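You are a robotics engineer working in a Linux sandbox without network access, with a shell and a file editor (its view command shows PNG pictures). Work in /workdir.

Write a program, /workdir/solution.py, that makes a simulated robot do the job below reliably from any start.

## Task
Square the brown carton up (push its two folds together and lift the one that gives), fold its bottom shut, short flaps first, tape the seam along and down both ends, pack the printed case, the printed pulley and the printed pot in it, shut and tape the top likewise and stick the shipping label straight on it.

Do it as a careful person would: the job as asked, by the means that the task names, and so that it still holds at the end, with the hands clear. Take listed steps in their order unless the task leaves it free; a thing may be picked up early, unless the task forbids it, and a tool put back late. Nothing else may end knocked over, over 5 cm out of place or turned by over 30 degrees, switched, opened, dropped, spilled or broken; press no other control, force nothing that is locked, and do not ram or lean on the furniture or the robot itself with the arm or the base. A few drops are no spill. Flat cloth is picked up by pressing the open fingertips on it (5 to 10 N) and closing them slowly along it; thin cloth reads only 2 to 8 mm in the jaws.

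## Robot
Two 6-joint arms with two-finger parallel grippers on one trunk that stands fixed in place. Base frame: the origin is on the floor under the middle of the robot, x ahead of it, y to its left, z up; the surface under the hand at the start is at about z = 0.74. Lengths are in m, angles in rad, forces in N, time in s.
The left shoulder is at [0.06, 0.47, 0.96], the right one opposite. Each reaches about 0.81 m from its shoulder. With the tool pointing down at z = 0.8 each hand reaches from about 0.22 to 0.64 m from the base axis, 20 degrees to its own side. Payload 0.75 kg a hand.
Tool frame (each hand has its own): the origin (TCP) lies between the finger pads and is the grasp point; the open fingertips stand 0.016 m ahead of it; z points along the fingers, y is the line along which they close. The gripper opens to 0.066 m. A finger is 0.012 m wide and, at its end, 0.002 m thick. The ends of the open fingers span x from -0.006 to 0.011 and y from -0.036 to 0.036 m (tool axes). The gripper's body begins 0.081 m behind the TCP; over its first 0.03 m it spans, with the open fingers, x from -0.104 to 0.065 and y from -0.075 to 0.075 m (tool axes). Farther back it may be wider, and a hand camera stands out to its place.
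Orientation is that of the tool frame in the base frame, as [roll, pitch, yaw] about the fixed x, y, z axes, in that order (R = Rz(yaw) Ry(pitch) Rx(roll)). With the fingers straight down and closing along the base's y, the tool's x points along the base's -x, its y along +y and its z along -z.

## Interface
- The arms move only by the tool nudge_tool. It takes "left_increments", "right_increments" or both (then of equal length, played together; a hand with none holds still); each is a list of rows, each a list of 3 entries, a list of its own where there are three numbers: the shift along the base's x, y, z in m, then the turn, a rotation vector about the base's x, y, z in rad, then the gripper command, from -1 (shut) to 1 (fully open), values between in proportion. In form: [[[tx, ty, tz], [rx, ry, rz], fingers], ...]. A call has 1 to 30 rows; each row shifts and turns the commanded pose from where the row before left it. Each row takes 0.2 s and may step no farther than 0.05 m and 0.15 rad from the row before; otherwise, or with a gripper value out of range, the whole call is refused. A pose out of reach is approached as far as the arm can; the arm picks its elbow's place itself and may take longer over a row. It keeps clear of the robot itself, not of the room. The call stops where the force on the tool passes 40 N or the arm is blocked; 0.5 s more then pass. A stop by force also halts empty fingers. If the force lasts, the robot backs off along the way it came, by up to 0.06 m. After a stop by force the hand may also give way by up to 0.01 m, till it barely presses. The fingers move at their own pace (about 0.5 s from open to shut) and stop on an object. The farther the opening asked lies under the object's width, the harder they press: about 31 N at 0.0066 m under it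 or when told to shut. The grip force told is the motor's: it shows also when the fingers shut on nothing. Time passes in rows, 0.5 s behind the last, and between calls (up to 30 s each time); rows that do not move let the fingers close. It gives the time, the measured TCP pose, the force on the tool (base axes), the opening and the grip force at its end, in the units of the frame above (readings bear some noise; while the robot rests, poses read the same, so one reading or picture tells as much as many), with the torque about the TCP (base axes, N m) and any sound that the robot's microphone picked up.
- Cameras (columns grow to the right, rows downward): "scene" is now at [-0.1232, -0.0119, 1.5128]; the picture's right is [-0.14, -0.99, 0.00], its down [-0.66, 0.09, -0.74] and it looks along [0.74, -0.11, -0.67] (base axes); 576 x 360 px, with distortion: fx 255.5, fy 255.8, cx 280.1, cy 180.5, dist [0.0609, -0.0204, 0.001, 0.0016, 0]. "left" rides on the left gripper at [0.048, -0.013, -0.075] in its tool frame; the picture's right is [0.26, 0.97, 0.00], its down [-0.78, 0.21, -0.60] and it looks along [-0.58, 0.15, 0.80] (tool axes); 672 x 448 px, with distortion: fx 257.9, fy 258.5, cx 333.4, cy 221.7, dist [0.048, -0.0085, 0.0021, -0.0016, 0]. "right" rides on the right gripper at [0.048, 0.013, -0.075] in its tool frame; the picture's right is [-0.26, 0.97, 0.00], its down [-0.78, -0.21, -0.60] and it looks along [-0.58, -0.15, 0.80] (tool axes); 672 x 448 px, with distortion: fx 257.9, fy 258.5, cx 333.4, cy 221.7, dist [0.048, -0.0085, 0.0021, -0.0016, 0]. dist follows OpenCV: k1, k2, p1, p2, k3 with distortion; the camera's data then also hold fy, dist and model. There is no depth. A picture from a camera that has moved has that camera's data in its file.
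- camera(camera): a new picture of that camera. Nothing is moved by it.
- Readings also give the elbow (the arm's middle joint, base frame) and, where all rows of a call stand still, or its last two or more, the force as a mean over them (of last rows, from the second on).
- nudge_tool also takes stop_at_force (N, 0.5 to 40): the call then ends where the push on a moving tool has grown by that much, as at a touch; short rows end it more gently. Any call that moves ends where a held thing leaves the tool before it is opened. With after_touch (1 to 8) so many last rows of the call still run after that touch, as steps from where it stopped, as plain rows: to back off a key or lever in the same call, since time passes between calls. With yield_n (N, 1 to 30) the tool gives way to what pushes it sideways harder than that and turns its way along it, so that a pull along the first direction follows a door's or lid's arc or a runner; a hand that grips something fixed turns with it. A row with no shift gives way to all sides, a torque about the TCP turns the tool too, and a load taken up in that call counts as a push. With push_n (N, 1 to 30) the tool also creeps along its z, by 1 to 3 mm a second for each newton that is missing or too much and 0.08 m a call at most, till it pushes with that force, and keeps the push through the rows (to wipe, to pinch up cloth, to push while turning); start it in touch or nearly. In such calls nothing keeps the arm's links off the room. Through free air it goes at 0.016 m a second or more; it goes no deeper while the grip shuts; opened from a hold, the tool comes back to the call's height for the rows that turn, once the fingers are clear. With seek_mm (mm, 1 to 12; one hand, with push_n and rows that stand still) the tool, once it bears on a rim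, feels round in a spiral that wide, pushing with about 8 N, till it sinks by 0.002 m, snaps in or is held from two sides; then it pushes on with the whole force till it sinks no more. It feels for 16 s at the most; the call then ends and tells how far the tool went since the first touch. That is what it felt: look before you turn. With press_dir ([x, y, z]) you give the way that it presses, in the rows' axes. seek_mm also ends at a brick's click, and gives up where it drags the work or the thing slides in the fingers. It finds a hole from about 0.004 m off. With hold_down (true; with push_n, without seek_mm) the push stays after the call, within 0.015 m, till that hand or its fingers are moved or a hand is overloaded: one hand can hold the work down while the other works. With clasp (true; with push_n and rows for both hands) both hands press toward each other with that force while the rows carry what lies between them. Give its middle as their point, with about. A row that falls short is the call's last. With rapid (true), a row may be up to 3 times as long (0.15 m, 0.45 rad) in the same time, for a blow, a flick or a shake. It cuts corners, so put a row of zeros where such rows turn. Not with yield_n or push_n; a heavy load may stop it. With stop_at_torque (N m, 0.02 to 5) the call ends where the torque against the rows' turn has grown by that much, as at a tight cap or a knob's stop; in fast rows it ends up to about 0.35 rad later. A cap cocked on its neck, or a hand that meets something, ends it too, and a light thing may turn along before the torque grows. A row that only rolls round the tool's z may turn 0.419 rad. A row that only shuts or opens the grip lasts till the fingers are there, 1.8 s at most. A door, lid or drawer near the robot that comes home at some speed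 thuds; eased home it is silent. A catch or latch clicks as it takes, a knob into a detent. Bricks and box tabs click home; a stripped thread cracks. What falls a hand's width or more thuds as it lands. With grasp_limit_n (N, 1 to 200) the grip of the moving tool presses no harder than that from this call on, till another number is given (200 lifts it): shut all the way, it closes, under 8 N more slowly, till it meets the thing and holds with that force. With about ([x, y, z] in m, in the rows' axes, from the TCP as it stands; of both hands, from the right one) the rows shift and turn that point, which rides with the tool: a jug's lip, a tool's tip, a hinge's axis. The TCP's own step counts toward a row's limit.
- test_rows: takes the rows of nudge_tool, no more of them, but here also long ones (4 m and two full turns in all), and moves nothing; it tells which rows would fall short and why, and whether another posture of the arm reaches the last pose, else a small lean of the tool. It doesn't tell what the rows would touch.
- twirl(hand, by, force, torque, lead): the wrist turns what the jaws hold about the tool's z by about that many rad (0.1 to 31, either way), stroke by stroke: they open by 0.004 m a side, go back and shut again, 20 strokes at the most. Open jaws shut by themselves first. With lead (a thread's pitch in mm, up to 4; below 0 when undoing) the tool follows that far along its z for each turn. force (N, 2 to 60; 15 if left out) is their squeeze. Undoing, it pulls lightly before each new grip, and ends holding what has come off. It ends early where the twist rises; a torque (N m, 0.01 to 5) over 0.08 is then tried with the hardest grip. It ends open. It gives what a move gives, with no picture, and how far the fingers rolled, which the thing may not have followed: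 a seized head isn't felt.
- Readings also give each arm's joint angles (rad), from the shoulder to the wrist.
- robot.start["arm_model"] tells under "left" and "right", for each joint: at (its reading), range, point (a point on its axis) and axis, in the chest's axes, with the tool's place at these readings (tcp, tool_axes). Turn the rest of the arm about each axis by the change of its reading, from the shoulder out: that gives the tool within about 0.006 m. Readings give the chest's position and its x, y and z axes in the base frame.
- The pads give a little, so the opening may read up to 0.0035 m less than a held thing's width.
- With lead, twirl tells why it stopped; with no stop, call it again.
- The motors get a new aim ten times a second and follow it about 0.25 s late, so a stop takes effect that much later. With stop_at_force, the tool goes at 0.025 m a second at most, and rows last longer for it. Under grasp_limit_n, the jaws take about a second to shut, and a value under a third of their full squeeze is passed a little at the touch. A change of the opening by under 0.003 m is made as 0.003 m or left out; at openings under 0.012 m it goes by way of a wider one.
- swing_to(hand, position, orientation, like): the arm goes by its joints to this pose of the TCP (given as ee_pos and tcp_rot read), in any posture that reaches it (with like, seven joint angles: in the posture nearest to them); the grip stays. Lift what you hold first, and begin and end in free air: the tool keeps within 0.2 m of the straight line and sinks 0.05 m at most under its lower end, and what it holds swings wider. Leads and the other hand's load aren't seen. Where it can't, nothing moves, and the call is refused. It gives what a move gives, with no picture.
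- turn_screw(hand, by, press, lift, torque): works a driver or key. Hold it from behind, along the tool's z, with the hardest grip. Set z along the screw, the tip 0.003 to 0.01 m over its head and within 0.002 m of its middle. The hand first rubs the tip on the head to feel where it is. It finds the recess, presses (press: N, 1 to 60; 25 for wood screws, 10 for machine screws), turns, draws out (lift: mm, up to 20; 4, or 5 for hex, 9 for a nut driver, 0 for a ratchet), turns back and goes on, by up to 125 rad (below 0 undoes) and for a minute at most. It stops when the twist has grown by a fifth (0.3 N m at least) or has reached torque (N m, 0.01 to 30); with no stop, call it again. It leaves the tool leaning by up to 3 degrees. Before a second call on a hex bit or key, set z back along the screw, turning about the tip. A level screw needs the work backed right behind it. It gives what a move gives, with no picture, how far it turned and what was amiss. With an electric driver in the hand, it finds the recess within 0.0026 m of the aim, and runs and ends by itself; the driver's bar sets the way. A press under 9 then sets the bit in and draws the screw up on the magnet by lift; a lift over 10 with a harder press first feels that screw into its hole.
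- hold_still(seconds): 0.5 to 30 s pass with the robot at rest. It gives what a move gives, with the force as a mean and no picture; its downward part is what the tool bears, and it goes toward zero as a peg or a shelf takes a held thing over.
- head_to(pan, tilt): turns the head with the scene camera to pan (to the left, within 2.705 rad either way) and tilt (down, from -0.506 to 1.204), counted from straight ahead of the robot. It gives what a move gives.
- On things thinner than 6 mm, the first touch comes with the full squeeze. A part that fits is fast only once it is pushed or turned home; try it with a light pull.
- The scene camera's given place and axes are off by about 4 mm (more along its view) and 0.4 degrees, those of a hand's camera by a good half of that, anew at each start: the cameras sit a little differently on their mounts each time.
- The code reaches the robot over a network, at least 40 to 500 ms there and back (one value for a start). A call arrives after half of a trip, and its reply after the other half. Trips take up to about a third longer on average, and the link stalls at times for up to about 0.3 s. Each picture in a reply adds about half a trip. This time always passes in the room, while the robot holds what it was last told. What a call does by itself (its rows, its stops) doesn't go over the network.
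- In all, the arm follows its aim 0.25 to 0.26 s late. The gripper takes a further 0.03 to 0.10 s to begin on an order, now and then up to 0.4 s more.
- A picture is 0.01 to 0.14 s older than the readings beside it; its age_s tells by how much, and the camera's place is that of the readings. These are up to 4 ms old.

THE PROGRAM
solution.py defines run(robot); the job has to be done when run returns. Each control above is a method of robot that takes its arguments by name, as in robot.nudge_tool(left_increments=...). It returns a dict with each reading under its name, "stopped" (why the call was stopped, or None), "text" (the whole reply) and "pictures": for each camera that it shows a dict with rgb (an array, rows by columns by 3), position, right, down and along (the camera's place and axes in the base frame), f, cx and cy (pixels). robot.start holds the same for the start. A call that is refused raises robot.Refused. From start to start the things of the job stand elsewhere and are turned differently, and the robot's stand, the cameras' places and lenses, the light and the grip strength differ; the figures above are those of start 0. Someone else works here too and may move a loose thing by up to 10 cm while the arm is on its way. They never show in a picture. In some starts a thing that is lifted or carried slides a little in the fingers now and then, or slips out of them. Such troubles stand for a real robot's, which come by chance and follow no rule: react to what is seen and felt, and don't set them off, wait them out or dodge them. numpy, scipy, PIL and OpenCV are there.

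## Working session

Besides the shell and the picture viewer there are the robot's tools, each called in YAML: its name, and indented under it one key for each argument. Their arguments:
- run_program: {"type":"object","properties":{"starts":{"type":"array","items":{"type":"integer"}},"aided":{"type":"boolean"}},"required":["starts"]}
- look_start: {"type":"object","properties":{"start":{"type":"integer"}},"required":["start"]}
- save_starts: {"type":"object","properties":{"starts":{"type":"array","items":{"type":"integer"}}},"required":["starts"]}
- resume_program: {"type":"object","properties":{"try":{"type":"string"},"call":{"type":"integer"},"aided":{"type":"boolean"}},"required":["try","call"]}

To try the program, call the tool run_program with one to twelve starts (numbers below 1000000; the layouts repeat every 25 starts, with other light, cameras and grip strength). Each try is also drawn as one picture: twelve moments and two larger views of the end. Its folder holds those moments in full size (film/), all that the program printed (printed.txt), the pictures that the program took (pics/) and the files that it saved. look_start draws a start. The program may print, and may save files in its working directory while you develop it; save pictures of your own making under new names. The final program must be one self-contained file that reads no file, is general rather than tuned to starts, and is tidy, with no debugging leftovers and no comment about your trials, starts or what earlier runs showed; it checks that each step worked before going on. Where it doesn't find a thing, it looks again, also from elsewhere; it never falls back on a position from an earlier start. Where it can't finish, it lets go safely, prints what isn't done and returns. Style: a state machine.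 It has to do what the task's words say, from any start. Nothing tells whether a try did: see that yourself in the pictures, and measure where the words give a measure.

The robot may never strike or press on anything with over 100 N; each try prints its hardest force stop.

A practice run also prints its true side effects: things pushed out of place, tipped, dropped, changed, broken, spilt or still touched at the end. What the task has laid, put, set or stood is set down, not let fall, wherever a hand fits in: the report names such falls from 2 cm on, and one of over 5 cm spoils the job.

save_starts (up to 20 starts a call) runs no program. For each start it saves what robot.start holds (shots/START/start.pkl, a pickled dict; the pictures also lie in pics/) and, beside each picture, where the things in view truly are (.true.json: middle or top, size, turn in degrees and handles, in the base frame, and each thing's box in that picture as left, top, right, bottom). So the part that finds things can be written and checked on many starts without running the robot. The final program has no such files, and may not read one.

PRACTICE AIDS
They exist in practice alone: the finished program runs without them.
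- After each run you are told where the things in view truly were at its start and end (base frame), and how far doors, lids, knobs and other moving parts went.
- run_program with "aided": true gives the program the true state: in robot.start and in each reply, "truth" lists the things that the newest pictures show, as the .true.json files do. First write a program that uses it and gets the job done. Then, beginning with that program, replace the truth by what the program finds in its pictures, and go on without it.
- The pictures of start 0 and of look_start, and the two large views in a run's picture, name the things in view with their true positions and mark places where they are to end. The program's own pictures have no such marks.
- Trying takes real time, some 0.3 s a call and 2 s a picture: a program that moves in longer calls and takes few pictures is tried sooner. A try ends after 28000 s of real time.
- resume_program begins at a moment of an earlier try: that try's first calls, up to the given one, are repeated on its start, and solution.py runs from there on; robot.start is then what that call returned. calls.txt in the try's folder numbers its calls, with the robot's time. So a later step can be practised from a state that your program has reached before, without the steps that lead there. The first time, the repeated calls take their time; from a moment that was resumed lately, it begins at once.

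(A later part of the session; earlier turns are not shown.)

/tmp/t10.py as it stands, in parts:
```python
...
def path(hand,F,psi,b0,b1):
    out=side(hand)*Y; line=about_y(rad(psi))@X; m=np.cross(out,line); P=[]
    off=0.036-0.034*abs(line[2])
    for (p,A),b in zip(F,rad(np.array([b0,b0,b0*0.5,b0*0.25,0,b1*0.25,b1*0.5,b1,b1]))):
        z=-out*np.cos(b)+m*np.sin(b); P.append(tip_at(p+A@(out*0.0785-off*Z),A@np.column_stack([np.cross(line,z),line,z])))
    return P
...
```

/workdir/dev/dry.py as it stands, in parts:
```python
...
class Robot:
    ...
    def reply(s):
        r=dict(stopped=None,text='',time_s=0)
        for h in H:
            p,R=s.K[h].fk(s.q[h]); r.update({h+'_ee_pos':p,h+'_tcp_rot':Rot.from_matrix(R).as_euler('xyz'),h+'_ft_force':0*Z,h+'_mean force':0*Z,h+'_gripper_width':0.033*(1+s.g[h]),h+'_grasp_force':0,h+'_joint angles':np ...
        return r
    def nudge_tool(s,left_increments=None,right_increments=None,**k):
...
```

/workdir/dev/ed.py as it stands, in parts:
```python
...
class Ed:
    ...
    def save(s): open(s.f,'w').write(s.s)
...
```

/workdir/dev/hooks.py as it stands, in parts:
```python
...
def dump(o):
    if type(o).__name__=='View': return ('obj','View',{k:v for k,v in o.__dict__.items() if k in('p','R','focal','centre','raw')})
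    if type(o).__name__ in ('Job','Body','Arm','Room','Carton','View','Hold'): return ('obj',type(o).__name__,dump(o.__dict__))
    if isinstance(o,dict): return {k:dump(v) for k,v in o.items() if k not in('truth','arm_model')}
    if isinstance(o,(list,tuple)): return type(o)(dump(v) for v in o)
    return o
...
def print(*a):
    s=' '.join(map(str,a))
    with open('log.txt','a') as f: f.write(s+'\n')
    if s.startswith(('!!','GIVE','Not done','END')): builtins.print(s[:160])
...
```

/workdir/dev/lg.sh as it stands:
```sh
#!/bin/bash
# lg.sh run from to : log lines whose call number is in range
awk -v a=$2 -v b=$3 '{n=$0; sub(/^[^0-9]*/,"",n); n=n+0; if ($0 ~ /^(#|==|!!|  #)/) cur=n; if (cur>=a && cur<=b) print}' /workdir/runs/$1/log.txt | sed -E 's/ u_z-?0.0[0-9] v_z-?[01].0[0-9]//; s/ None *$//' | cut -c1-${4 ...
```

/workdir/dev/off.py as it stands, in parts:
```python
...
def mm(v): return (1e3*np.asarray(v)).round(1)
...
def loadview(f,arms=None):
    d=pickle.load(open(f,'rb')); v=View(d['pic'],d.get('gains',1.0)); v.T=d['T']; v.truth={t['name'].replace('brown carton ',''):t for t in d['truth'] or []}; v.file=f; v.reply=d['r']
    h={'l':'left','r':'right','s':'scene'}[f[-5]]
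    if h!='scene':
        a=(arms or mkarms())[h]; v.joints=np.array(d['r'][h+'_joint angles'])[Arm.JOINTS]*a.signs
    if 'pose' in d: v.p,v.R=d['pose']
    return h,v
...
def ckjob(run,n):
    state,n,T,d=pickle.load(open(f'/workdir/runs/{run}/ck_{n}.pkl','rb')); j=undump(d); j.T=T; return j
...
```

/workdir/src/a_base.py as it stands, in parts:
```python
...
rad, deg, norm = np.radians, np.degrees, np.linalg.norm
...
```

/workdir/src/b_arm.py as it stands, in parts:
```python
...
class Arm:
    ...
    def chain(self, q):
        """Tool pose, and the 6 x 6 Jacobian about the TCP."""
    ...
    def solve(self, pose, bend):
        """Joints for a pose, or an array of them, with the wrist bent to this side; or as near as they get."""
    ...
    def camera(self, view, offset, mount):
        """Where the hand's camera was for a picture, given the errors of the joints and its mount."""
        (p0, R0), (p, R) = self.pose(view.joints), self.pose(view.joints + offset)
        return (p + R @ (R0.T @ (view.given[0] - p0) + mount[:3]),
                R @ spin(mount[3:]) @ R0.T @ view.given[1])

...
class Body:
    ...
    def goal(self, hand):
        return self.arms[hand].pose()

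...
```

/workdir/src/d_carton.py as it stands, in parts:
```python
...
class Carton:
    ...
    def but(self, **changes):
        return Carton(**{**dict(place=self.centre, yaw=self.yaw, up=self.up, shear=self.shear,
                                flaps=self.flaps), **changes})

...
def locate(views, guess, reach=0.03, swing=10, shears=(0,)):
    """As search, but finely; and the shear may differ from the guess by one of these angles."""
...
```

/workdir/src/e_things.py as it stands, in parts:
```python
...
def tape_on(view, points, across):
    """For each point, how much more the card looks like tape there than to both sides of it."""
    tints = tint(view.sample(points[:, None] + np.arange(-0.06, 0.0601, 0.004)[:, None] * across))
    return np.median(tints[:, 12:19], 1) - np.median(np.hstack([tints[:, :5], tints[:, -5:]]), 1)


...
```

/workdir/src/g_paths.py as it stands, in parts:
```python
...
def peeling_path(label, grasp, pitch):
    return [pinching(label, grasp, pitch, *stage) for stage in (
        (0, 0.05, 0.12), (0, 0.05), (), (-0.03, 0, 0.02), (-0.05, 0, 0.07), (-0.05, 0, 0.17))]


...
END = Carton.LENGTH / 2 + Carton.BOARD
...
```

```bash
cd /workdir; cat > /tmp/t1.py <<'E'
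exec(open('/workdir/dev/off.py').read())
import re
data=[]
for log in sorted(glob.glob('runs/1[0-4]*/log.txt')):
    run=log.split('/')[1]
    for l in open(log):
        m=re.match(r'#(\d+) tape \[',l)
        if m and os.path.exists(f'runs/{run}/ck_{m[1]}.pkl'):
            n=int(m[1]); c=[f for f in sorted(glob.glob(f'runs/{run}/*_r.pkl')) if n-8<=int(os.path.basename(f).split('_')[0])<=n]
            if c: data.append((run,n,c[-1]))
print(len(data))
out=[];tiles=[]
for run,n,f in data:
    j=ckjob(run,n); K=j.carton.but(); h,v=loadview(f)
    t=time.time(); K2,s=locate([v],K,0.02,5); dt=time.time()-t
    down=np.outer(np.arange(0.012,0.043,0.006),Z)
    a,b=[tape_on(v,c.lid-0.006*Z+END*c.u-down,c.n)-0.06 for c in (K,K2)]
    d=K2.centre-K.centre
    out.append((run,n,f,a,b))
    if min(a.min(),b.min())<0.05 or s<0.4: print(run,n,'s%.2f'%s,mm([d@K.u,d@K.n]),'%.1f'%deg(K2.yaw-K.yaw),(100*a).round().astype(int),(100*b).round().astype(int),'%.1fs'%dt)
pickle.dump(out,open('/tmp/tape.pkl','wb'))
print(np.percentile([o[3].min() for o in out],[5,25,50]),np.percentile([o[4].min() for o in out],[5,25,50]))
E
OMP_NUM_THREADS=1 python3 /tmp/t1.py
```

```text
172
104_start3 244 s0.33 [ 0.9 -5.3] -1.2 [ 9  8  9  9  9 12] [ 9  9 10 10 11 12] 0.0s
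107_start0 206 s0.34 [ 3.5 -2.7] -0.3 [11 10 11 12 13  3] [10 11 10 11  1 -5] 0.0s
107_start0 309 s0.33 [ 4.  -3.6] 0.6 [10 10 11 11 13 -2] [10 11 10 11 -4 -6] 0.0s
107_start0 412 s0.32 [ 1.3 -2.7] -0.8 [10 10 12 10  8 -5] [11 11 12 13  1 -5] 0.0s
107_start0 641 s0.31 [10.9 -8.7] 3.6 [15 17 12 11 12 13] [12 11 11 11 -1 -5] 0.0s
107_start3 206 s0.32 [ 3.7 -2.6] -1.2 [13 13 13 13 14 13] [13 13 13 13 14 13] 0.0s
107_start3 428 s0.28 [12.9 -3.9] 0.6 [17  9  5  5  5  4] [ 6  7  6  8  9 10] 0.0s
107_start4 198 s0.26 [-3.6  0.2] -1.2 [12 10 11 11 12 11] [ 5 12 10 10 11 11] 0.0s
107_start4 299 s0.26 [-6.   2.3] -1.7 [10 10 10 11 11 13] [ 3  8  9  9 10 11] 0.0s
107_start4 401 s0.26 [-3.6  0.2] 0.1 [11 11 11 11 12 11] [ 4 11 11 11 10 11] 0.0s
107_start4 502 s0.25 [-6.   2.3] -2.1 [10 10 11 11 11 11] [ 3 10  9 10  9  9] 0.0s
107_start5 206 s0.33 [3.1 0.5] 1.9 [10 10 10 11 11 11] [ 9  9 10 10 11 10] 0.0s
108_start4 198 s0.32 [-1.7 -1. ] -0.8 [10 12 11 11 -3 -6] [11 12 13 13  5 -6] 0.0s
108_start4 397 s0.27 [ 4.2 -3.3] 1.4 [-4 -6 -6 -6 -6 -5] [-6 -5 -7 -6 -6  2] 0.0s
108_start4 512 s0.31 [ 8.5 -4.2] -0.8 [13  6  5  3  3  3] [4 3 2 3 5 5] 0.0s
108_start6 224 s0.32 [7.  4.1] -0.3 [ 8  8  8  9 10  9] [8 7 8 9 9 8] 0.0s
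108_start7 229 s0.34 [ 0.6 -7.6] 1.4 [-6 -6 -6 -6  2 16] [-6 -6 -7 -6  6 16] 0.0s
108_start7 336 s0.31 [ 0.5 -5.4] 1.4 [11 13 12 13 13 15] [13 12 13 13 14 15] 0.0s
109_start1 209 s0.32 [-1.5  9.8] -0.8 [-20 -20 -21 -21 -20 -20] [-20 -20 -20 -21 -21 -21] 0.0s
109_start1 288 s0.31 [-0.6  7.8] -2.5 [14 16 19 17 18 16] [14 17 18 17 18 16] 0.0s
109_start1 367 s0.34 [-6.6 27.5] -1.7 [18 18 17 17 18 15] [15 15 15 18 15 16] 0.0s
109_start1 474 s0.30 [-1.1 17.8] -1.2 [17 17 18 16 17 16] [16 13 16 15 16 13] 0.0s
109_start2 208 s0.29 [ 4.5 -2.1] 0.6 [14 14 14 14 15 15] [12 14 15 14 14 14] 0.0s
109_start2 316 s0.33 [3.1 0.6] -0.8 [14 14 14 15 17 16] [12 15 14 14 16 16] 0.0s
109_start2 394 s0.34 [ 0.5 -0.9] -0.3 [16 17 15 16 17 17] [16 16 16 16 17 17] 0.0s
109_start6 323 s0.35 [6.4 5.3] -0.8 [ 8  7  8  9 10 10] [ 8  9  9 10 11 12] 0.0s
109_start8 232 s0.30 [1.5 5.5] 1.4 [11 10 10 10 11 12] [ 9 10  9  9 11 10] 0.0s
109_start8 482 s0.35 [7.2 3.6] 1.0 [-8 -8 -7 -6 -6 -7] [-6 -6 -6 -6 -6 -3] 0.0s
109_start8 593 s0.32 [6.1 5.3] 0.1 [-12  -6  -6  -4   4   5] [-6 -5  4  5  6  6] 0.0s
109_start8 696 s0.35 [4.5 4.1] -0.8 [16  8  7  6  7  5] [10  7  7  6  6  7] 0.0s
109_start9 283 s0.33 [ 0.4 -0.9] 2.3 [15 14 15 14 14 16] [13 13 15 14 14 15] 0.0s
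109_start9 521 s0.29 [10.1 -3.9] 2.8 [14  8  8  8  7  9] [ 7  8  6  9  9 10] 0.0s
109_start9 622 s0.31 [ 1.7 -2.5] 1.9 [14 13 14 15 15 18] [15 12 13 14 18 16] 0.0s
109_start9 755 s0.37 [ 5.8 -3.3] 0.1 [14 13 12 14 15 16] [12 13 14 15 18 18] 0.0s
109_start9 860 s0.37 [ 6.9 -1.4] -0.3 [12 13 11 12 12 15] [ 9  9 11 11 15 17] 0.0s
109_start9 965 s0.35 [ 7.2 -3.7] 0.1 [ 9 10 11  9 10 12] [ 9  9  7 11 13 14] 0.0s
109_start9 1045 s0.37 [ 7.3 -3.5] 1.0 [11 13 13 12 14 14] [11 11 10 10 15 15] 0.0s
112_start10 242 s0.32 [3.1 0.5] 0.1 [16 15 16 15 15 16] [14 15 15 15 15 16] 0.0s
112_start11 239 s0.33 [-2.3 -2.2] 0.1 [ 9  9  9  9 10 10] [ 9 10 10 10 10 11] 0.0s
112_start12 312 s0.33 [3.7 1.6] -0.3 [14 15 14 15 16 16] [14 14 14 14 15 16] 0.0s
112_start13 267 s0.34 [ 4.5 -2.2] -0.3 [-6 -6 -6 -6 -6 -1] [-6 -6 -6 -6  5 14] 0.0s
112_start13 414 s0.31 [ 3.2 -1.7] 1.4 [13 13 12 15 14 14] [11 11 12 14 15 15] 0.0s
112_start13 560 s0.32 [ 2.7 -3.1] 0.6 [10 11 11 11 12 13] [10 12 11 13 13 12] 0.0s
112_start13 705 s0.31 [ 2.3 -2.2] 0.6 [13 13 14 14 14 14] [12 14 13 13 13 14] 0.0s
112_start13 851 s0.31 [ 2.3 -2.2] 0.6 [14 13 14 14 15 15] [12 13 14 15 14 14] 0.0s
112_start13 997 s0.30 [ 3.2 -1.7] 0.1 [13 13 14 12 14 15] [13 13 13 13 14 16] 0.0s
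112_start13 1140 s0.31 [ 2.3 -2.2] 1.0 [13 14 14 14 15 14] [13 13 13 14 14 15] 0.0s
112_start13 1285 s0.30 [ 5.4 -1.7] 1.4 [12 12 13 12 14 14] [12 10 12 13 14 13] 0.0s
112_start13 1430 s0.30 [ 5.4 -1.7] 2.3 [14 13 14 15 14 14] [11 13 13 14 13 14] 0.0s
112_start14 235 s0.31 [ 0.  -2.2] 0.1 [-7 -5 -6 -6 -6 -6] [-7 -6 -6 -6 -6 -6] 0.0s
112_start14 382 s0.31 [ 0.5 -3.1] 0.1 [-6 -4 14 14 14 15] [-6 -1 14 15 15 15] 0.0s
112_start14 528 s0.32 [ 0.1 -2.2] -0.8 [-6 -4 12 14 14 15] [-6 -4 13 15 15 16] 0.0s
112_start14 673 s0.31 [ 1.4 -2.6] -0.3 [-7 -5 11 15 15 15] [-6 -1 14 15 15 15] 0.0s
112_start14 819 s0.31 [-0.8 -2.7] 0.1 [-6 -1 13 14 14 14] [-6 -2 14 14 14 14] 0.0s
112_start14 964 s0.30 [-1.7 -3.2] 0.1 [-6  5 14 13 13 14] [-7 -2 14 14 14 14] 0.0s
112_start14 1111 s0.29 [ 0.5 -0.9] 0.1 [-7 -2 15 15 15 15] [-7  1 14 14 14 15] 0.0s
113_start13 265 s0.30 [ 6.3 -1.3] -0.3 [-5 -7 -6 -6 -5 -6] [-6 -6 -5 -5 -6 -5] 0.0s
114_start16 248 s0.31 [ 5.7 -3.6] 1.0 [10 10 10 10 11 11] [ 8  9 10 11 11 10] 0.0s
116_start13 257 s0.32 [ 3.1 -1.8] -0.3 [13 13 13 13 15 13] [12 13 13 14 13 14] 0.0s
117_start17 236 s0.35 [ 3.4 -3.8] 0.1 [15 15 15 14 15 15] [15 15 15 15 15 15] 0.0s
117_start17 371 s0.34 [ 5.1 -2.8] -1.2 [15 15 15 15 15 16] [15 15 14 15 15 15] 0.0s
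117_start17 504 s0.34 [ 3.9 -4.7] -1.7 [14 14 13 14 14 15] [13 14 13 14 15 15] 0.0s
117_start18 300 s0.32 [ 1.4 -0.3] 1.4 [13 13 12 13 14 15] [12 13 11 13 13 13] 0.0s
117_start18 439 s0.33 [1.7 1. ] 0.6 [13 14 15 16 15 15] [13 14 14 16 17 15] 0.0s
117_start18 735 s0.33 [3.9 1.4] 2.3 [13 10 11 11 12  6] [10 11 10 10  6  8] 0.0s
117_start19 234 s0.32 [-0.1 -3.6] 1.0 [ 9 10 12 11 11 12] [10  9 12 12 12 12] 0.0s
117_start19 365 s0.32 [ 2.9 -2.9] 2.3 [13 11 12 13 12 12] [11 11 11 12 11 12] 0.0s
117_start19 500 s0.33 [ 0.7 -3.1] -1.7 [ 9 10 10 11 11 11] [ 9 12 11 12 11 12] 0.0s
117_start20 226 s0.33 [ 6.4 -0.7] -0.8 [ 9 10  9 10 10 11] [ 9  9 10 10 11 10] 0.0s
117_start20 358 s0.32 [ 6.  -2.1] -1.2 [ 9  9  9 10 11 10] [ 8  9 10  9 10  9] 0.0s
117_start20 493 s0.33 [ 7.9 -3.5] -0.3 [ 9  9  9 11 11 13] [ 8  9 10 11 12 12] 0.0s
117_start21 237 s0.31 [ 5.5 -7.2] -1.2 [13 13 12 13 12 12] [12 13 13 12 13 13] 0.0s
117_start21 366 s0.31 [ 5.9 -8.1] -0.3 [14 12 13 13 13 14] [12 13 13 13 14 14] 0.0s
117_start21 498 s0.31 [ 5.4 -7.2] -0.3 [13 13 13 14 13 15] [13 14 13 14 14 14] 0.0s
117_start22 233 s0.31 [ 4.8 -6.5] 1.0 [14 14 13 15 15 15] [15 14 15 14 15 14] 0.0s
117_start22 508 s0.29 [ 12.3 -10.5] 0.1 [12 13 11 11 10 11] [10 10 11  2 11 16] 0.0s
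122_start19 233 s0.32 [ 2.4 -2. ] 1.4 [12 11 11 13 12 15] [11 10 12 12 14 13] 0.0s
122_start19 489 s0.30 [ 9.3 -8.6] 2.3 [13 17 12 10 11 12] [12 10 11 12 11 14] 0.0s
122_start20 227 s0.33 [ 4.9 -4. ] 0.1 [ 9  9 10 11 11 12] [ 9 10 11 12 11 11] 0.0s
122_start20 489 s0.30 [ 4.6 -7.7] 1.0 [17  9 10 10 10 10] [ 9  8 11 10 11 11] 0.0s
122_start21 260 s0.31 [ 4.3 -3.3] -0.8 [13 13 14 14 14 15] [13 14 14 14 14 14] 0.0s
122_start21 515 s0.32 [11.4 -8.7] 2.8 [12 14 10  7  6  4] [9 8 5 4 3 3] 0.0s
122_start23 242 s0.32 [ 0.4 -5.4] -1.2 [11 11 11 11 11 10] [11 11 11 11 11 11] 0.0s
122_start23 525 s0.32 [  7.1 -14.4] -1.2 [11  9  9  9  8  9] [ 9  9  9  9 11 11] 0.0s
122_start23 664 s0.34 [  1.8 -10. ] -1.7 [10  8  8  7  8  7] [ 9  8  9  9  8 10] 0.0s
122_start24 242 s0.29 [-2.4  7.9] -0.3 [14 14 14 13 13 12] [14 13 14 14 14 13] 0.0s
122_start24 509 s0.32 [6.7 0.4] 2.3 [16 11 10  8  9  7] [11  9  8  6  6  5] 0.0s
130_start25 235 s0.33 [ 2.4 -5.6] 1.0 [11 12 12 12 13 13] [11 10 12 12 14 14] 0.0s
130_start25 497 s0.31 [ 4.4 -6.7] 1.4 [12 10  9 10  9 10] [ 9  9  9  8 10 11] 0.0s
130_start27 231 s0.33 [ 0.2 -2.2] -0.8 [15 15 16 15 16 17] [15 16 16 16 16 16] 0.0s
130_start27 505 s0.34 [ 1.5 -2.6] 0.6 [12 12 12 11 11 10] [13 11 11 11 11  9] 0.0s
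130_start28 235 s0.33 [2.2 0.2] 1.0 [13 14 14 15 14 15] [12 13 13 13 13 13] 0.0s
130_start28 374 s0.32 [2.2 0.2] 0.1 [15 15 15 16 15 17] [14 14 15 14 15 15] 0.0s
130_start28 599 s0.32 [ 4.7 -6.6] 3.2 [9 6 5 4 4 3] [6 5 4 2 1 2] 0.0s
130_start28 715 s0.30 [ 5.8 -8.2] 5.4 [12  5  4  2  3  1] [5 3 2 2 2 3] 0.0s
130_start28 879 s0.31 [ 5.  -8.6] 4.1 [14  9  7  7  5  5] [8 8 6 5 4 2] 0.0s
130_start29 222 s0.32 [2.  4.6] -1.7 [10 10 11 11 12 -2] [10 11 11 10  5 -7] 0.0s
130_start29 354 s0.32 [2.5 3.7] -2.5 [ 9  9 10 13 11 11] [ 9 11 10 11 12 12] 0.0s
130_start29 645 s0.36 [ 7.7 -1.5] -0.8 [18 10 10  7  7  9] [11  8  9  8  8 10] 0.0s
130_start30 308 s0.31 [ 5.  -3.1] 0.1 [11 11 11 14 12 15] [11 10 12 13 13 13] 0.0s
130_start31 266 s0.32 [ 3.6 -0.3] 0.1 [ 9  9 10 10 10 11] [ 9  9  8  9 11  9] 0.0s
130_start31 521 s0.33 [ 4.9 -3.1] 1.4 [10  9  8  8  8 10] [ 7  8  7  8  9 11] 0.0s
132_start32 219 s0.32 [ 4.5 -5.3] -0.3 [15 14 13 14 15 14] [14 14 15 14 15 15] 0.0s
132_start32 334 s0.32 [ 5.3 -4.7] -0.8 [13 12 12 13 12 14] [12 12 13 13 14 13] 0.0s
132_start32 450 s0.32 [ 5.4 -3.3] -0.8 [10 10 10 12 12 12] [10 11 11 12 12 13] 0.0s
132_start33 228 s0.29 [1.6 1.2] -2.5 [12 12 14 14 14 14] [11 12 13 13 14 13] 0.0s
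132_start33 532 s0.33 [ 6.  -2.1] -4.7 [10  7  6  7  7  6] [7 7 6 6 8 8] 0.0s
132_start34 236 s0.33 [ 2.1 -3.4] -1.7 [14 14 14 15 14 14] [14 14 15 13 14 14] 0.0s
132_start34 518 s0.29 [  4.7 -10. ] 2.8 [12 10  9  9 11 10] [ 8  8  9  9  9 10] 0.0s
132_start35 247 s0.31 [-1.7 -2.7] -1.7 [12 12 13 14 15 15] [14 12 13 14 15 15] 0.0s
132_start35 531 s0.32 [ 7.6 -7.2] 1.9 [17 11 10 10 10  8] [10  9  8  8  8  9] 0.0s
132_start36 237 s0.32 [ 2.5 -3.2] -0.8 [11 11 11 12 12 13] [11 11 12 12 13 13] 0.0s
132_start36 507 s0.30 [ 1.4 -6.2] 0.6 [ 9  8  7  8  9 10] [ 9  8  9  9 10 11] 0.0s
132_start40 245 s0.34 [ 0.6 -3.6] 1.4 [15 14 15 14 13 13] [15 15 14 14 13 13] 0.0s
133_start37 254 s0.32 [ 3.2 -1.6] 1.9 [14 14 14 14 13 14] [14 13 12 12 14 12] 0.0s
133_start37 535 s0.29 [-0.7 -2.8] 0.6 [11 12 11 11  8  4] [13 11 12 10  9  6] 0.0s
133_start38 229 s0.32 [ 1.5 -2.6] 0.6 [13 13 14 13 14 15] [13 13 13 14 14 14] 0.0s
133_start38 493 s0.32 [ 2.9 -6.5] 2.8 [13 12 11 11 11 12] [11 11 11 12 12 13] 0.0s
133_start39 220 s0.35 [ 2.  -4.7] 0.6 [15 15 14 15 15 15] [14 15 15 14 15 14] 0.0s
133_start39 487 s0.32 [ 7.2 -6.2] 1.4 [14 14 12 10  9  8] [11 10  9  8  7  7] 0.0s
133_start41 231 s0.32 [ 3.9 -7. ] 1.0 [11 11 11 12 12 13] [11 12 11 13 13 13] 0.0s
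133_start41 495 s0.33 [ 6.7 -7.7] 0.6 [14 11  9  9  9 12] [ 9  9  8 10 10 13] 0.0s
133_start42 220 s0.40 [ -2.5 -12.5] -0.8 [12 13 13  9 -4 -5] [15 16 16 15  1 -6] 0.0s
133_start42 360 s0.31 [ -3.4 -14.5] -0.3 [15 14 10 12 14 12] [14 17 16 15 16 14] 0.0s
133_start42 641 s0.30 [  0.6 -16.5] 1.0 [12 10  9  8  7  9] [11 10  9  9  9 10] 0.0s
133_start43 232 s0.33 [-2. -3.] -3.4 [11 11 11 12 12 12] [12 12 13 12 14 13] 0.0s
133_start57 253 s0.33 [ 2.4 -5.5] -2.1 [13 12 12 13 13 14] [12 12 13 13 14 15] 0.0s
133_start57 515 s0.31 [ 6.8 -7.6] -1.2 [18 14 10 10 10 10] [10 10  9 10 10 10] 0.0s
136_start44 236 s0.35 [ 0.9 -5.3] 0.1 [11 12 12 13 12 12] [12 12 13 13 13 12] 0.0s
136_start44 496 s0.28 [  3.8 -10.5] 0.1 [13 11 10 11 10 11] [11 11 11 10 11 13] 0.0s
136_start45 227 s0.34 [2.2 0.1] -0.3 [10 10 10 10 11 11] [ 9  9  9 11 12 11] 0.0s
136_start45 482 s0.34 [-0.2 -3.6] 0.6 [ 9 10 11 11 12 14] [ 9 10 12 11 12 15] 0.0s
136_start46 238 s0.32 [ 6.5 -9.1] 1.0 [16 16 15 15 15 15] [13 15 15 14 15 15] 0.0s
136_start46 520 s0.30 [  9.6 -11.9] 2.8 [11 13 11 10 10 10] [10 10  9 10 11 12] 0.0s
136_start47 228 s0.29 [ 5.5 -9.6] -2.5 [15 14 15 14 15 16] [15 15 15 17 17 16] 0.0s
136_start47 541 s0.28 [  9.2 -18. ] 0.1 [-7 -7 -7 -7 -7 -6] [-6 -7 -6 -2 13 15] 0.0s
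136_start47 670 s0.29 [  8.5 -13.6] 1.0 [15 12 12 13 13 12] [11 12 11  6  8 15] 0.0s
136_start48 240 s0.32 [ 3.  -6.3] -0.8 [12 12 12 13 14 15] [13 14 14 14 14 14] 0.0s
136_start48 499 s0.29 [  2.1 -10.2] -1.2 [12 10  9 10  9  9] [12 11 10 11 10 12] 0.0s
136_start55 236 s0.32 [-0.1 -2.2] -1.2 [-6 -6 -6 -7 -7 -6] [-6 -6 -6 -6 -7 -7] 0.0s
136_start55 376 s0.33 [ 2.6 -3.2] 1.4 [9 9 9 7 6 6] [ 9  9 10  6  6  4] 0.0s
136_start55 642 s0.28 [11.2 -6.8] 1.9 [14 13 10  9 11  9] [10  9  9  8 12 12] 0.0s
136_start68 240 s0.32 [-2.5 -3.7] -0.3 [13 12 16 14 16 15] [15 15 14 15 17 15] 0.0s
136_start68 490 s0.30 [ 0.3 -6.7] 2.3 [10  9  9  8 10 13] [ 9  9 10  9 10 13] 0.0s
137_start115 255 s0.35 [-0.3 -2.8] 3.2 [14 13 13 13 12 12] [14 12 13 13 12 12] 0.0s
137_start115 557 s0.31 [ 2.5 -1.9] 1.4 [10  9  7  7  7  7] [9 8 7 7 6 8] 0.0s
137_start126 233 s0.31 [0.9 4.1] 0.6 [13 13 14 14 16 15] [12 12 13 15 14 14] 0.0s
137_start126 506 s0.29 [1.7 1. ] 0.1 [12 11 11 10 10  9] [12 11 10  9 10  9] 0.0s
137_start49 252 s0.33 [ 1.4 -0.3] 1.0 [14 14 14 14 13 13] [14 13 14 14 14 14] 0.0s
137_start49 616 s0.28 [ 3.3 -1.4] -0.8 [13 11 11 12 11 13] [11 11 11 11 12 13] 0.0s
137_start50 247 s0.31 [ 2.4 -6.7] 0.6 [12 12 12 13 13 13] [12 12 12 13 13 14] 0.0s
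137_start50 496 s0.30 [  7.6 -11.8] 1.9 [15 12 12 11 11 11] [11 11 11 10 10 12] 0.0s
137_start52 234 s0.34 [ 0.1 -2.2] -1.7 [14 14 15 14 14 15] [14 15 16 16 15 15] 0.0s
137_start52 496 s0.31 [ 6.1 -6.9] 1.4 [14 12 11 11 11  8] [11 11 10  8  0  5] 0.0s
137_start90 245 s0.34 [ 0.7 -8. ] 2.3 [13 13 12 12 11 11] [13 11 12 12 12 10] 0.0s
138_start53 235 s0.29 [ 0.2 -2.2] 0.1 [13 13 13 15 14 15] [14 13 14 14 14 16] 0.0s
139_start53 233 s0.22 [ 3.5 -3.7] -0.8 [-7 -8 -6 -5 -5 -3] [-7 -7 -6 -5 -4 -4] 0.0s
140_start53 234 s0.30 [ 2.5 -1.9] -1.7 [13 14 13 15 13 14] [14 13 14 14 15 16] 0.0s
141_start53 232 s0.29 [ 1.6 -2.5] 0.6 [14 13 13 14 14 15] [13 14 13 13 14 15] 0.0s
148_start200 256 s0.29 [ 1.4 -7.1] 1.4 [12 14 14 14 15 14] [13 14 15 14 16 14] 0.0s
148_start200 523 s0.32 [  7. -11.] 5.0 [12 12 11 12 13  8] [11 11 11  7  4 13] 0.0s
148_start205 236 s0.32 [2.  4.6] 1.4 [9 8 8 8 6 8] [9 8 8 8 8 7] 0.0s
148_start205 523 s0.31 [6.2 1.4] 1.4 [11 11 11 10 10  9] [ 9  9 10  9 10 13] 0.0s
148_start206 248 s0.32 [9.5 3.2] -0.8 [-1  0  0  3  4  1] [12 11 11 12 11 12] 0.0s
148_start206 383 s0.32 [9.5 3.1] -0.3 [-4 -2 -2 -3 -1  1] [ 9 10 11 10 11 12] 0.0s
148_start206 519 s0.32 [8.7 2.6] -2.1 [1 5 6 7 8 8] [ 9 11 11 11 11 12] 0.0s
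148_start206 787 s0.31 [11.7 -3. ] 2.3 [ 11 -11  -9  -6  -3  -5] [ 7  6  7  7  8 10] 0.0s
148_start206 920 s0.31 [11.2 -2.1] 2.3 [ 13  -8 -11  -9  -9  -7] [8 6 6 5 8 9] 0.0s
148_start214 259 s0.29 [-0.6 -2.8] -0.8 [16 15 15 15 14 13] [17 16 16 15 15 13] 0.0s
148_start214 540 s0.30 [ 5.1 -6.2] 2.3 [15 14 13 13 11 12] [14 13 12 12 11 11] 0.0s
[-0.07  0.07  0.1 ] [-0.07  0.06  0.09]
```

```bash
cd /workdir; cat > /tmp/t2.py <<'E'
exec(open('/workdir/dev/off.py').read())
import re
for run in ('148_start200','148_start214','148_start205'):
    n=[int(re.match(r'== #(\d+)',l)[1]) for l in open(f'runs/{run}/log.txt') if l.startswith('==') and 'lay_label' in l][0]
    j=ckjob(run,n); a=j.body.arms['right']; print(run,j.peeling,mm(j.label[0]),deg(j.label[1]))
    for p in peeling_path(j.label,*j.peeling):
        q=a.solve(p,np.sign(a.goal[4])); J=a.chain(q)[1]; print(q, 'F from friction',np.abs(np.linalg.inv(J.T)[:3]).sum(1).round(0), np.linalg.inv(J.T)[:3].round(0).tolist() if 0 else '')
E
OMP_NUM_THREADS=1 python3 /tmp/t2.py; dev/lg.sh 148_start214 48 60 170; grep -h "goal" runs/148_start205/log.txt | cut -c1-60 | tr '\n' ';'
```

```text
148_start200 ((25, 1), 18) [ 602. -304.  815.] -13.0
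[ 0.42  0.14  2.36  0.3  -0.66  1.52] F from friction [11. 14. 11.] 
[ 0.42  0.57  2.35  0.21 -1.06  1.66] F from friction [10. 11.  9.] 
[ 0.39  0.66  2.16  0.19 -0.97  1.65] F from friction [ 9. 10.  7.] 
[ 0.45  0.57  2.27  0.25 -0.99  1.63] F from friction [10. 11.  8.] 
[ 0.49  0.37  2.35  0.33 -0.88  1.57] F from friction [10. 12.  9.] 
[ 0.49  0.05  2.3   0.5  -0.55  1.35] F from friction [12. 16. 13.] 
148_start214 ((15, 1), 18) [ 656. -254.  815.] 1.0
[ 0.41  0.27  2.12  0.24 -0.52  1.49] F from friction [11. 15.  9.] 
[ 0.41  0.62  2.11  0.15 -0.86  1.59] F from friction [10. 11.  7.] 
[ 0.4   0.74  1.9   0.15 -0.77  1.58] F from friction [10. 11.  6.] 
[ 0.43  0.64  2.03  0.18 -0.8   1.57] F from friction [10. 11.  7.] 
[ 0.45  0.46  2.13  0.24 -0.72  1.52] F from friction [10. 12.  8.] 
[ 0.45  0.19  2.08  0.38 -0.42  1.35] F from friction [12. 17. 12.] 
148_start205 ((35, -1), 25) [ 563. -132.  815.] -6.999999999999999
[ 0.73  0.21  2.16 -2.74  0.47  1.53] F from friction [13. 16. 12.] 
[ 0.73  0.56  2.17 -2.9   0.81  1.73] F from friction [11. 12.  8.] 
[ 0.7   0.68  1.97 -2.91  0.74  1.72] F from friction [11. 12.  7.] 
[ 0.76  0.59  2.06 -2.82  0.75  1.68] F from friction [10. 13.  8.] 
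[ 0.81  0.42  2.13 -2.71  0.66  1.58] F from friction [11. 14.  9.] 
[ 0.81  0.17  2.07 -2.42  0.39  1.24] F from friction [13. 17. 17.] 
#48 0.008 r:lag[ 5 -9  2] F[-16 -21  19]  T:[494 -63 746] y-99 s2
#49 in l:lag[ 6 -3  8] F[ 0 11 12] r:lag[  7 -15   2] F[-17 -27  20]  T:[497 -60 746] y-99 s2
#50 press l:lag[11  5  8] F[ 7 12 14] r:lag[ 7 -7  2] F[-12 -31  15]  T:[500 -52 746] y-100 s2
#51 given 0.0551 l:lag[ -1 -13   8] F[1 2 7] r:lag[-6 22  0] F[-1 -1 -7]  T:[491 -70 747] y-99 s2
#54 0.022 r:lag[1 2 5] F[-19 -15  20]  T:[492 -69 746] y-99 s2
#55 0.014 r:lag[ 4 -3  5] F[-19 -18  23]  T:[495 -68 746] y-99 s2
  #56>> stopped in row 2 (right hand): the force on the tool passed its limit at 40 N (the readings are from after the stop); the commanded pose is now the measured one
  #56 STOP right q [ 0.37  0.58  1.87  0.68  0.58 -1.59] tcp [ 453 -244  766] F [-3. -1.  5.] push [0. 0. 0.] load 0.0 again 2
!! FAILED 56 open_up an arm was stopped: stopped in row 2 (right hand): the force on the tool passed its limit at 40 N (the readings are from after the stop); the command
== #56 t=96 recover
#29 goal C[380   0]y-95s2 0.1 ;#39 goal C[371  -4]y-103s2 0.1 ;#66 goal C[360 -60]y-20s76 ;#86 goal C[355 -63]y-22s81  T:[359 -51 867] y-25 s90 u_z0.00;#214 off goal[144   0  52] read[140   1  55] true[161   6  4;#220 top goal[-325 -127 -108] read[-329 -125 -103] true[-339;#222 low goal[-325 -127 -153] read[-330 -122 -145] true[-339;#224 low goal[-325 -128 -196] read[-330 -123 -188] true[-334;#226 low goal[-319 -135 -241] read[-322 -133 -238] true[-335;#228 down goal[-316 -139 -270] read[-316 -140 -270] true[-33;#236 goal C[349 -60]y-20s88  T:[355 -56 866] y-28 s90 u_z0.0;#247 goal C[348 -58]y-22s88 ;#247 goal C[360  60]y-25s92 ;#276 goal C[356  59]y-26s88 ;#353 goal C[380   0]y-25s88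 ;#499 off goal[144   0  52] read[144  15  72] true[164  18  6;#506 top goal[-341 -173  -40] read[-343 -173  -22] true[-349;#508 low goal[-341 -173  -85] read[-343 -172  -65] true[-351;#510 low goal[-339 -175 -129] read[-341 -173 -108] true[-345;#512 low goal[-334 -182 -175] read[-332 -183 -158] true[-349;#514 down goal[-331 -188 -204] read[-327 -190 -189] true[-35;#523 goal C[410  20]y-31s88 ((35, -1), 25) ;
```

```bash
cd /workdir; cat > solution.py <<'E'
import numpy as np
from PIL import Image
def run(robot):
    def show(r): print(np.round(r['right_ee_pos'],3),np.round(r['right_ft_force']),np.round(r['right_moment'],1),np.round(r['right_joint angles'],2),r['right_gripper_width'],(r.get('stopped') or '')[:50],[l for l in r['text'].splitlines() if l.startswith('heard')])
    show(robot.start)
    way=np.array([np.cos(-0.227),np.sin(-0.227),0]); Z=np.array([0,0,1.])
    rows=[(-0.03*way+0.02*Z)/4]*4+[(-0.02*way+0.05*Z)/5]*5+[0.1*Z/9]*9
    for i in range(0,14,2):
        r=robot.nudge_tool(right_increments=[[d.tolist(),[0,0,0],-1] for d in rows[i:i+2]]); show(r)
        if i in (2,6,10): robot.camera(camera='scene'); robot.camera(camera='right')
E
```

```text
(no output)
```

resume_program:
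  try: "runs/147_start200"
  call: 487

```text
start 200: the program ran to its end; ended at 775 s after 13 calls; force stops 1, the hardest at 40 N; side effects: pc label feed is still touched; pc label is still touched; picture: runs/149_start200/film.png
truly, at the start (base frame, m): brown carton middle [0.429, -0.052, 0.742], turned -85.0 degrees; printed case middle [0.451, 0.306, 0.763], turned -117.0 degrees; brown carton inside top [0.385, -0.055, 0.818], turned -85.0 degrees; printed pulley middle [0.53, 0.253, 0.764], turned -123.0 degrees; printed pot middle [0.609, 0.201, 0.769], turned -123.0 degrees; shipping label middle [0.61, -0.303, 0.815], turned -103.0 degrees; brown carton front bottom flap middle [0.341, -0.059, 0.742], turned to 0.0 degrees (shut 90.0, open 0.0); brown carton left bottom flap middle [0.342, -0.023, 0.748], turned to 0.0 degrees (shut 90.0, open 0.0); brown carton back bottom flap middle [0.353, -0.208, 0.751], turned to 0.0 degrees (shut 90.0, open 0.0); brown carton left wall middle [0.426, -0.017, 0.748], turned to 2.0 degrees (shut 90.0, open 0.0); brown carton back wall middle [0.441, -0.201, 0.751], turned to 178.0 degrees (shut 90.0, open 0.0); brown carton left top flap middle [0.511, -0.01, 0.748], turned to 0.0 degrees (shut 90.0, open 0.0); brown carton front top flap middle [0.518, -0.044, 0.742], turned to 0.0 degrees (shut 90.0, open 0.0); brown carton back top flap middle [0.53, -0.194, 0.751], turned to 0.0 degrees (shut 90.0, open 0.0); parts board middle [0.53, 0.253, 0.744], turned -123.0 degrees; label feeder middle [0.636, -0.309, 0.777], turned -103.0 degrees
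truly, at the end (base frame, m): brown carton middle [0.395, -0.143, 0.792], turned 150.0 degrees; printed case middle [0.451, -0.051, 0.758], turned -113.0 degrees; brown carton inside top [0.434, -0.077, 0.748], turned 150.0 degrees; printed pulley middle [0.392, -0.098, 0.761], turned 139.0 degrees; printed pot middle [0.437, -0.121, 0.766], turned 128.0 degrees; shipping label middle [0.551, -0.298, 0.831], turned -103.0 degrees; label feeder middle [0.569, -0.302, 0.787], turned -102.0 degrees; brown carton left wall middle [0.528, -0.132, 0.792], turned to 87.5 degrees (shut 90.0, open 0.0); brown carton left top flap middle [0.494, -0.114, 0.839], turned to 90.5 degrees (shut 90.0, open 0.0); brown carton left bottom flap middle [0.494, -0.114, 0.745], turned to 89.7 degrees (shut 90.0, open 0.0); brown carton front top flap middle [0.415, -0.11, 0.843], turned to 90.3 degrees (shut 90.0, open 0.0); red tape gun middle [0.496, -0.501, 0.769], turned 3.0 degrees; brown carton front bottom flap middle [0.415, -0.11, 0.742], turned to 90.0 degrees (shut 90.0, open 0.0); brown carton back top flap middle [0.448, -0.041, 0.843], turned to 90.3 degrees (shut 90.0, open 0.0); brown carton back bottom flap middle [0.448, -0.041, 0.742], turned to 90.0 degrees (shut 90.0, open 0.0); brown carton right top flap middle [0.369, -0.037, 0.838], turned to 91.2 degrees (shut 90.0, open 0.0)
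truly, parts that move: brown carton front bottom flap turns from 90 (shut) to 0 (open) degrees: 0 at the start, -4.5 to 90.4 on the way, 90 at the end; brown carton left bottom flap turns from 90 (shut) to 0 (open) degrees: 0 at the start, 0 to 172 on the way, 89.7 at the end; brown carton back bottom flap turns from 90 (shut) to 0 (open) degrees: 0 at the start, -7 to 90.4 on the way, 90 at the end; brown carton left wall turns from 90 (shut) to 0 (open) degrees: 2 at the start, 2 to 135 on the way, 87.5 at the end; brown carton back wall turns from 90 (shut) to 0 (open) degrees: 178 at the start, 45 to 178 on the way, 92.5 at the end; brown carton left top flap turns from 90 (shut) to 0 (open) degrees: 0 at the start, 0 to 172 on the way, 90.5 at the end; brown carton front top flap turns from 90 (shut) to 0 (open) degrees: 0 at the start, -0.6 to 90.4 on the way, 90.3 at the end; brown carton back top flap turns from 90 (shut) to 0 (open) degrees: 0 at the start, -0.6 to 90.4 on the way, 90.3 at the end
[ 0.552 -0.291  0.83 ] [-14.  -5.   8.] [-0.2 -0.2 -0.1] [ 0.39  0.67  0.    2.14  0.14 -1.03  1.59] 0.0046  []
[ 0.542 -0.292  0.831] [ 20.   2. -11.] [-0.2 -0.2  0.2] [ 0.41  0.65  0.    2.18  0.17 -1.04  1.58] 0.0046  []
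[ 0.525 -0.292  0.831] [ 18.   3. -15.] [-0.1 -0.1  0.2] [ 0.44  0.62  0.    2.24  0.21 -1.04  1.57] 0.0046  []
[ 0.514 -0.29   0.838] [ 14.   1. -26.] [ 0.  -0.5  0. ] [ 0.46  0.57  0.    2.28  0.24 -1.    1.56] 0.0043  []
[ 0.504 -0.288  0.853] [ 11.   3. -28.] [ 0.1 -0.3  0. ] [ 0.48  0.5   0.    2.31  0.27 -0.95  1.54] 0.003  []
[ 0.498 -0.287  0.855] [ 14.   6. -34.] [ 0.1 -0.4 -0.1] [ 0.49  0.46  0.    2.33  0.29 -0.9   1.52] 0.0033  []
[ 0.496 -0.287  0.852] [ 0.  0. -0.] [-0.   0.2  0. ] [ 0.49  0.45  0.    2.33  0.3  -0.87  1.51] 0.0036 stopped in row 2 (right hand): the force on the to []
[ 0.494 -0.288  0.851] [ 12.   6. -18.] [ 0.3 -0.5  0.2] [ 0.49  0.43  0.    2.34  0.31 -0.81  1.49] 0.004  []
```

```bash
cd /workdir; ls runs/149_start200/pics/*.png; python3 - <<'E'
from PIL import Image
import glob
fs=sorted(glob.glob('runs/149_start200/pics/*right.png'))
S=Image.new('RGB',(1280,427))
for i,f in enumerate([fs[0],'runs/147_start200/pics/513_right.png']): S.paste(Image.open(f).resize((640,427)),(640*i,0))
S.save('/tmp/a.png')
E
grep -n "FEEDER\|LABEL_SIZE =" src/[a-f]*.py | cut -c1-170; grep -n "def find_label" -A24 src/e_things.py; for r in runs/13[0-7]*/log.txt runs/148*/log.txt; do grep -h "^#[0-9]* label \[" $r | head -1 | cut -c1-80; done | awk '{$1="";print}' | tr '\n' ';' | cut -c1-1500
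```

```text
runs/149_start200/pics/538_scene.png
runs/149_start200/pics/539_right.png
runs/149_start200/pics/542_scene.png
runs/149_start200/pics/543_right.png
runs/149_start200/pics/546_scene.png
runs/149_start200/pics/547_right.png
src/e_things.py:10:LABEL_SIZE, FEEDER_TOP = (0.114, 0.076), TABLE + 0.075
src/e_things.py:120:    return best_oblong(view, (view.dark & view.raw.any(2)) - whiteness(view.rgb), vec(0.55, 0, FEEDER_TOP),
124:def find_label(view, near, yaw, reach=0.02, swing=10, droop=0):
125-    """The white label near a place, by its outline."""
126-    def fit(mean, outside, *_):
127-        return mean(np.abs(outside + 0.002) < 0.002) - mean(np.abs(outside - 0.002) < 0.002)
128-
129-    return best_oblong(view, whiteness(view.rgb), near, reach,
130-                       yaw + rad(np.arange(-swing, swing + 0.1, 1)), 0.001, fit,
131-                       turn(heading(yaw + np.pi / 2), rad(droop)))
132-
133-
134-def table_limits(view):
135-    """The x of the table's front edge, and of the white leaflet or wall behind the work."""
136-    points = grid(vec(0.55, 0, TABLE), X, Y, (0.8, 0.8), 0.004)
137-    rgb = view.sample(points).astype(np.float32)
138-    wood = (rgb[..., 0] > 1.2 * rgb[..., 2]) & (rgb[..., 0] > 130)
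139-    white = ndimage.binary_opening(whiteness(rgb) > 0.5, np.ones((1, 30)))
140-    xs = points[:, 0, 0]
141-    return xs[(wood.mean(1) > 0.5).argmax()], xs[((white.any(1) & (xs > 0.6)) | (xs > 0.85)).argmax()]
142-
143-
144-def tint(rgb):
145-    """How far a colour leans from blue to red: tape more than card."""
146-    red, _, blue = np.moveaxis(rgb.astype(np.float32) + 4, -1, 0)
147-    return (red - blue) / (red + blue)
148-
 label [ 604 -305 815] -13 0.676 1.44 T[ 610 -303 815]y-103t0 None; label [ 664 -222 815] 24 0.728 1.47 T[ 664 -221 815]y-66t0 None; label [ 631 -275 815] 8 0.682 1.24 T[ 625 -279 815]y-83t0 None; label [ 614 -290 815] -4 0.841 1.03 T[ 610 -289 815]y-94t0 None; label [ 618 -226 815] 10 0.806 1.65 T[ 616 -233 815]y-81t0 None; label [ 627 -313 815] -23 0.848 1.3 T[ 626 -307 815]y-112t0 None; label [ 664 -275 815] -14 0.632 0.981 T[ 663 -280 815]y-104t0 None; label [ 659 -223 815] -25 0.652 1.23 T[ 656 -228 815]y-115t0 None; label [ 562 -311 815] -17 0.799 1.57 T[ 557 -312 815]y-107t0 None; label [ 602 -322 815] -2 0.724 1.3 T[ 598 -322 815]y-92t0 None; label [ 619 -244 815] -12 0.805 1.32 T[ 614 -248 815]y-102t0 None; label [ 657 -256 815] 1 0.56 1.03 T[ 654 -265 815]y-90t0 None; label [ 560 -332 815] 1 0.628 1.65 T[ 559 -331 815]y-90t0 None; label [ 661 -209 815] -14 0.627 0.972 T[ 658 -211 815]y-103t0 None; label [ 608 -308 815] -5 0.826 1.35 T[ 611 -298 815]y-94t0 None; label [ 667 -185 815] -19 0.748 1.4 T[ 667 -184 815]y-108t0 None; label [ 617 -278 815] 21 0.779 1.56 T[ 613 -272 815]y-68t0 None; label [ 612 -226 815] -11 0.784 1.25 T[ 612 -233 815]y-101t0 None; label [ 621 -265 815] 0 0.613 1.65 T[ 619 -264 815]y-89t0 None; label [ 619 -241 815] 14 0.703 1.2 T[ 615 -244 815]y-76t0 None; label [ 563 -133 815] -7 0.568 1.61 T[ 565 -132 815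]y-97t0 None; label [ 618 -186 815] -14 0.721 1.03 T[ 616 -190 815]y-104t0 None; label [ 704 -211 815] 0 0.691 0.914 T[ 704 -215 815]y-90
```

View /tmp/a.png

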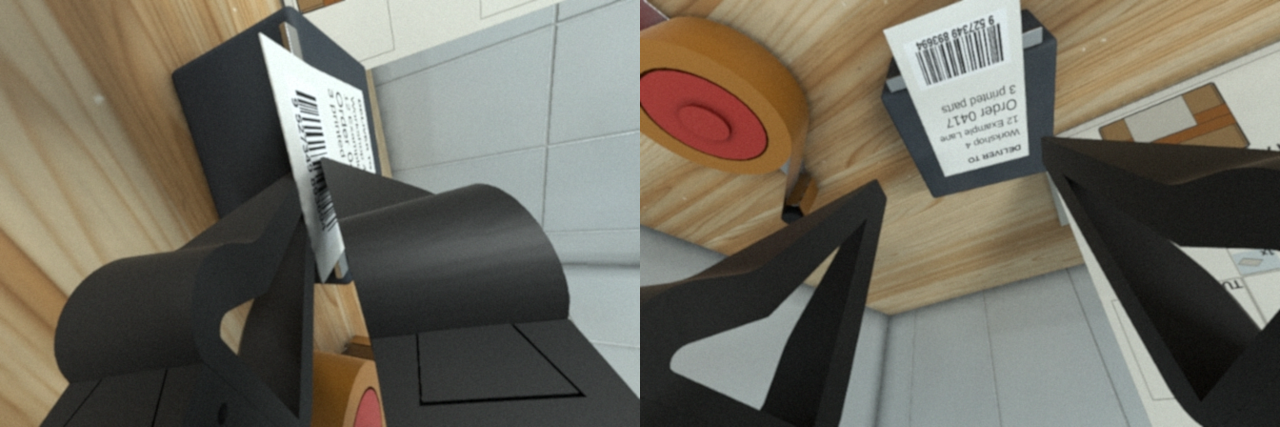

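```bash
cd /workdir; cat > /tmp/t3.py <<'E'
exec(open('/workdir/dev/off.py').read())
import re
w=[]
for log in sorted(glob.glob('runs/1[2-4]*/log.txt')):
    run=log.split('/')[1]
    for l in open(log):
        m=re.match(r'== #(\d+).*lay_label',l)
        if m: w.append(round(1e3*ckjob(run,int(m[1])).body.reply['right_gripper_width'],1))
print(w)
E
OMP_NUM_THREADS=1 python3 /tmp/t3.py; grep -A9 "put_part" runs/148_start214/log.txt | head -12 | cut -c1-170; grep -n "def packing_path" -B8 -A22 src/g_paths.py
```

```text
[0.0, 0.0, 0.0, 0.0, 0.0, 0.0, 0.0, 0.0, 0.0, 0.3, 0.0, 0.0, 0.0, 0.0, 0.0, 0.0, 0.0, 0.0, 0.0, 0.0, 0.4, 0.0, 0.4, 0.0, 0.3, 0.0, 0.0, 0.0, 0.0, 0.0, 0.1, 0.2, 0.0, 0.0, 0.0, 0.0, 0.0]
== #321 t=510 put_part
#322 see C[378  61]y-20s88 0.528  T:[383  53 792] y159 s89 u_z-0.00 v_z1.00 B92/92/?/90
#327 check 0.917  T:[382  53 792] y159 s89 u_z0.00 v_z1.00 B?/92/90/90
  #328>> the left wrist leant on something, up to 22 N
#328 0.0498 [  4 -12  29]  T:[382  51 795] y159 s89 u_z-0.00 v_z1.00 B92/92/90/90
  #329>> the left wrist leant on something, up to 22 N
#329 again 0.0498 [ 4  1 12] T[387  76 779]y-108t2  T:[382  53 793] y159 s89 u_z-0.00 v_z1.00 B92/91/90/90
== #331 t=531 check_part
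#333 case 40.4 T[387  76 758]y-108t0  T:[382  53 792] y159 s89 u_z0.00 v_z1.00 B?/91/90/90
#335 see C[378  62]y-21s88 0.535  T:[382  55 792] y159 s90 u_z0.00 v_z1.00
--
== #349 t=557 put_part
254-
255-OPENING = {"case": 1, "pulley": 1, "pot": -0.05}
256-GRASP_HEIGHT = {"case": 0.021, "pulley": 0.018, "pot": 0.028}
257-GRASPED = {"case": (0.045, 0.056), "pulley": (0.044, 0.055), "pot": (0.002, 0.012)}
258-# Places along and across the carton, near its middle, where the short flaps do not sweep.
259-SLOTS = {"case": (0, 0.033), "pulley": (-0.028, -0.035), "pot": (0.028, -0.035)}
260-
261-
262:def packing_path(carton, name, sign, lean=28):
263-    """The gripper is too broad to go in upright: it leans, and sets the part down by the wall it points at."""
264-    along, across = SLOTS[name] * vec(1, sign)
265-    path = []
266-    for f, height, roll in ((0.2, 0.21, 16), (0.6, 0.17, 10), (1, 0.11, 0), (1, 0.015, 0)):
267-        p, R = holding(name, carton.foot + f * (along * carton.u + across * carton.n) + height * Z,
268-                       np.sign(across) * carton.n, lean, sign)
269-        path.append((p, turn(carton.n, -rad(roll)) @ R))
270-    return path
271-
272-
273-def wrist_room(carton):
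274-    """Below 0 where the forearm lies so nearly along the carton that the wrist's motor is too broad for it."""
275-    return (deg(carton.yaw - bearing(from_shoulder("left", carton.centre - 0.064 * carton.n))) - 25) / 7
276-
277-
278-def towing_paths(stops):
279-    """The left hand pinches a flap of the standing carton, as that goes through these places.
280-
281-    It takes the near short flap; if that is bent in, the long one on its side.
282-    """
283-    return {"left": [tip_at(c.centre + 0.077 * c.n + 0.104 * Z, tilted(c.u, 20)) if c.upper_flaps[0] else
284-                     tip_at(c.centre - 0.112 * c.u + 0.1 * Z, tilted(c.up * c.rise, 10 if c.up > 0 else 24))
```

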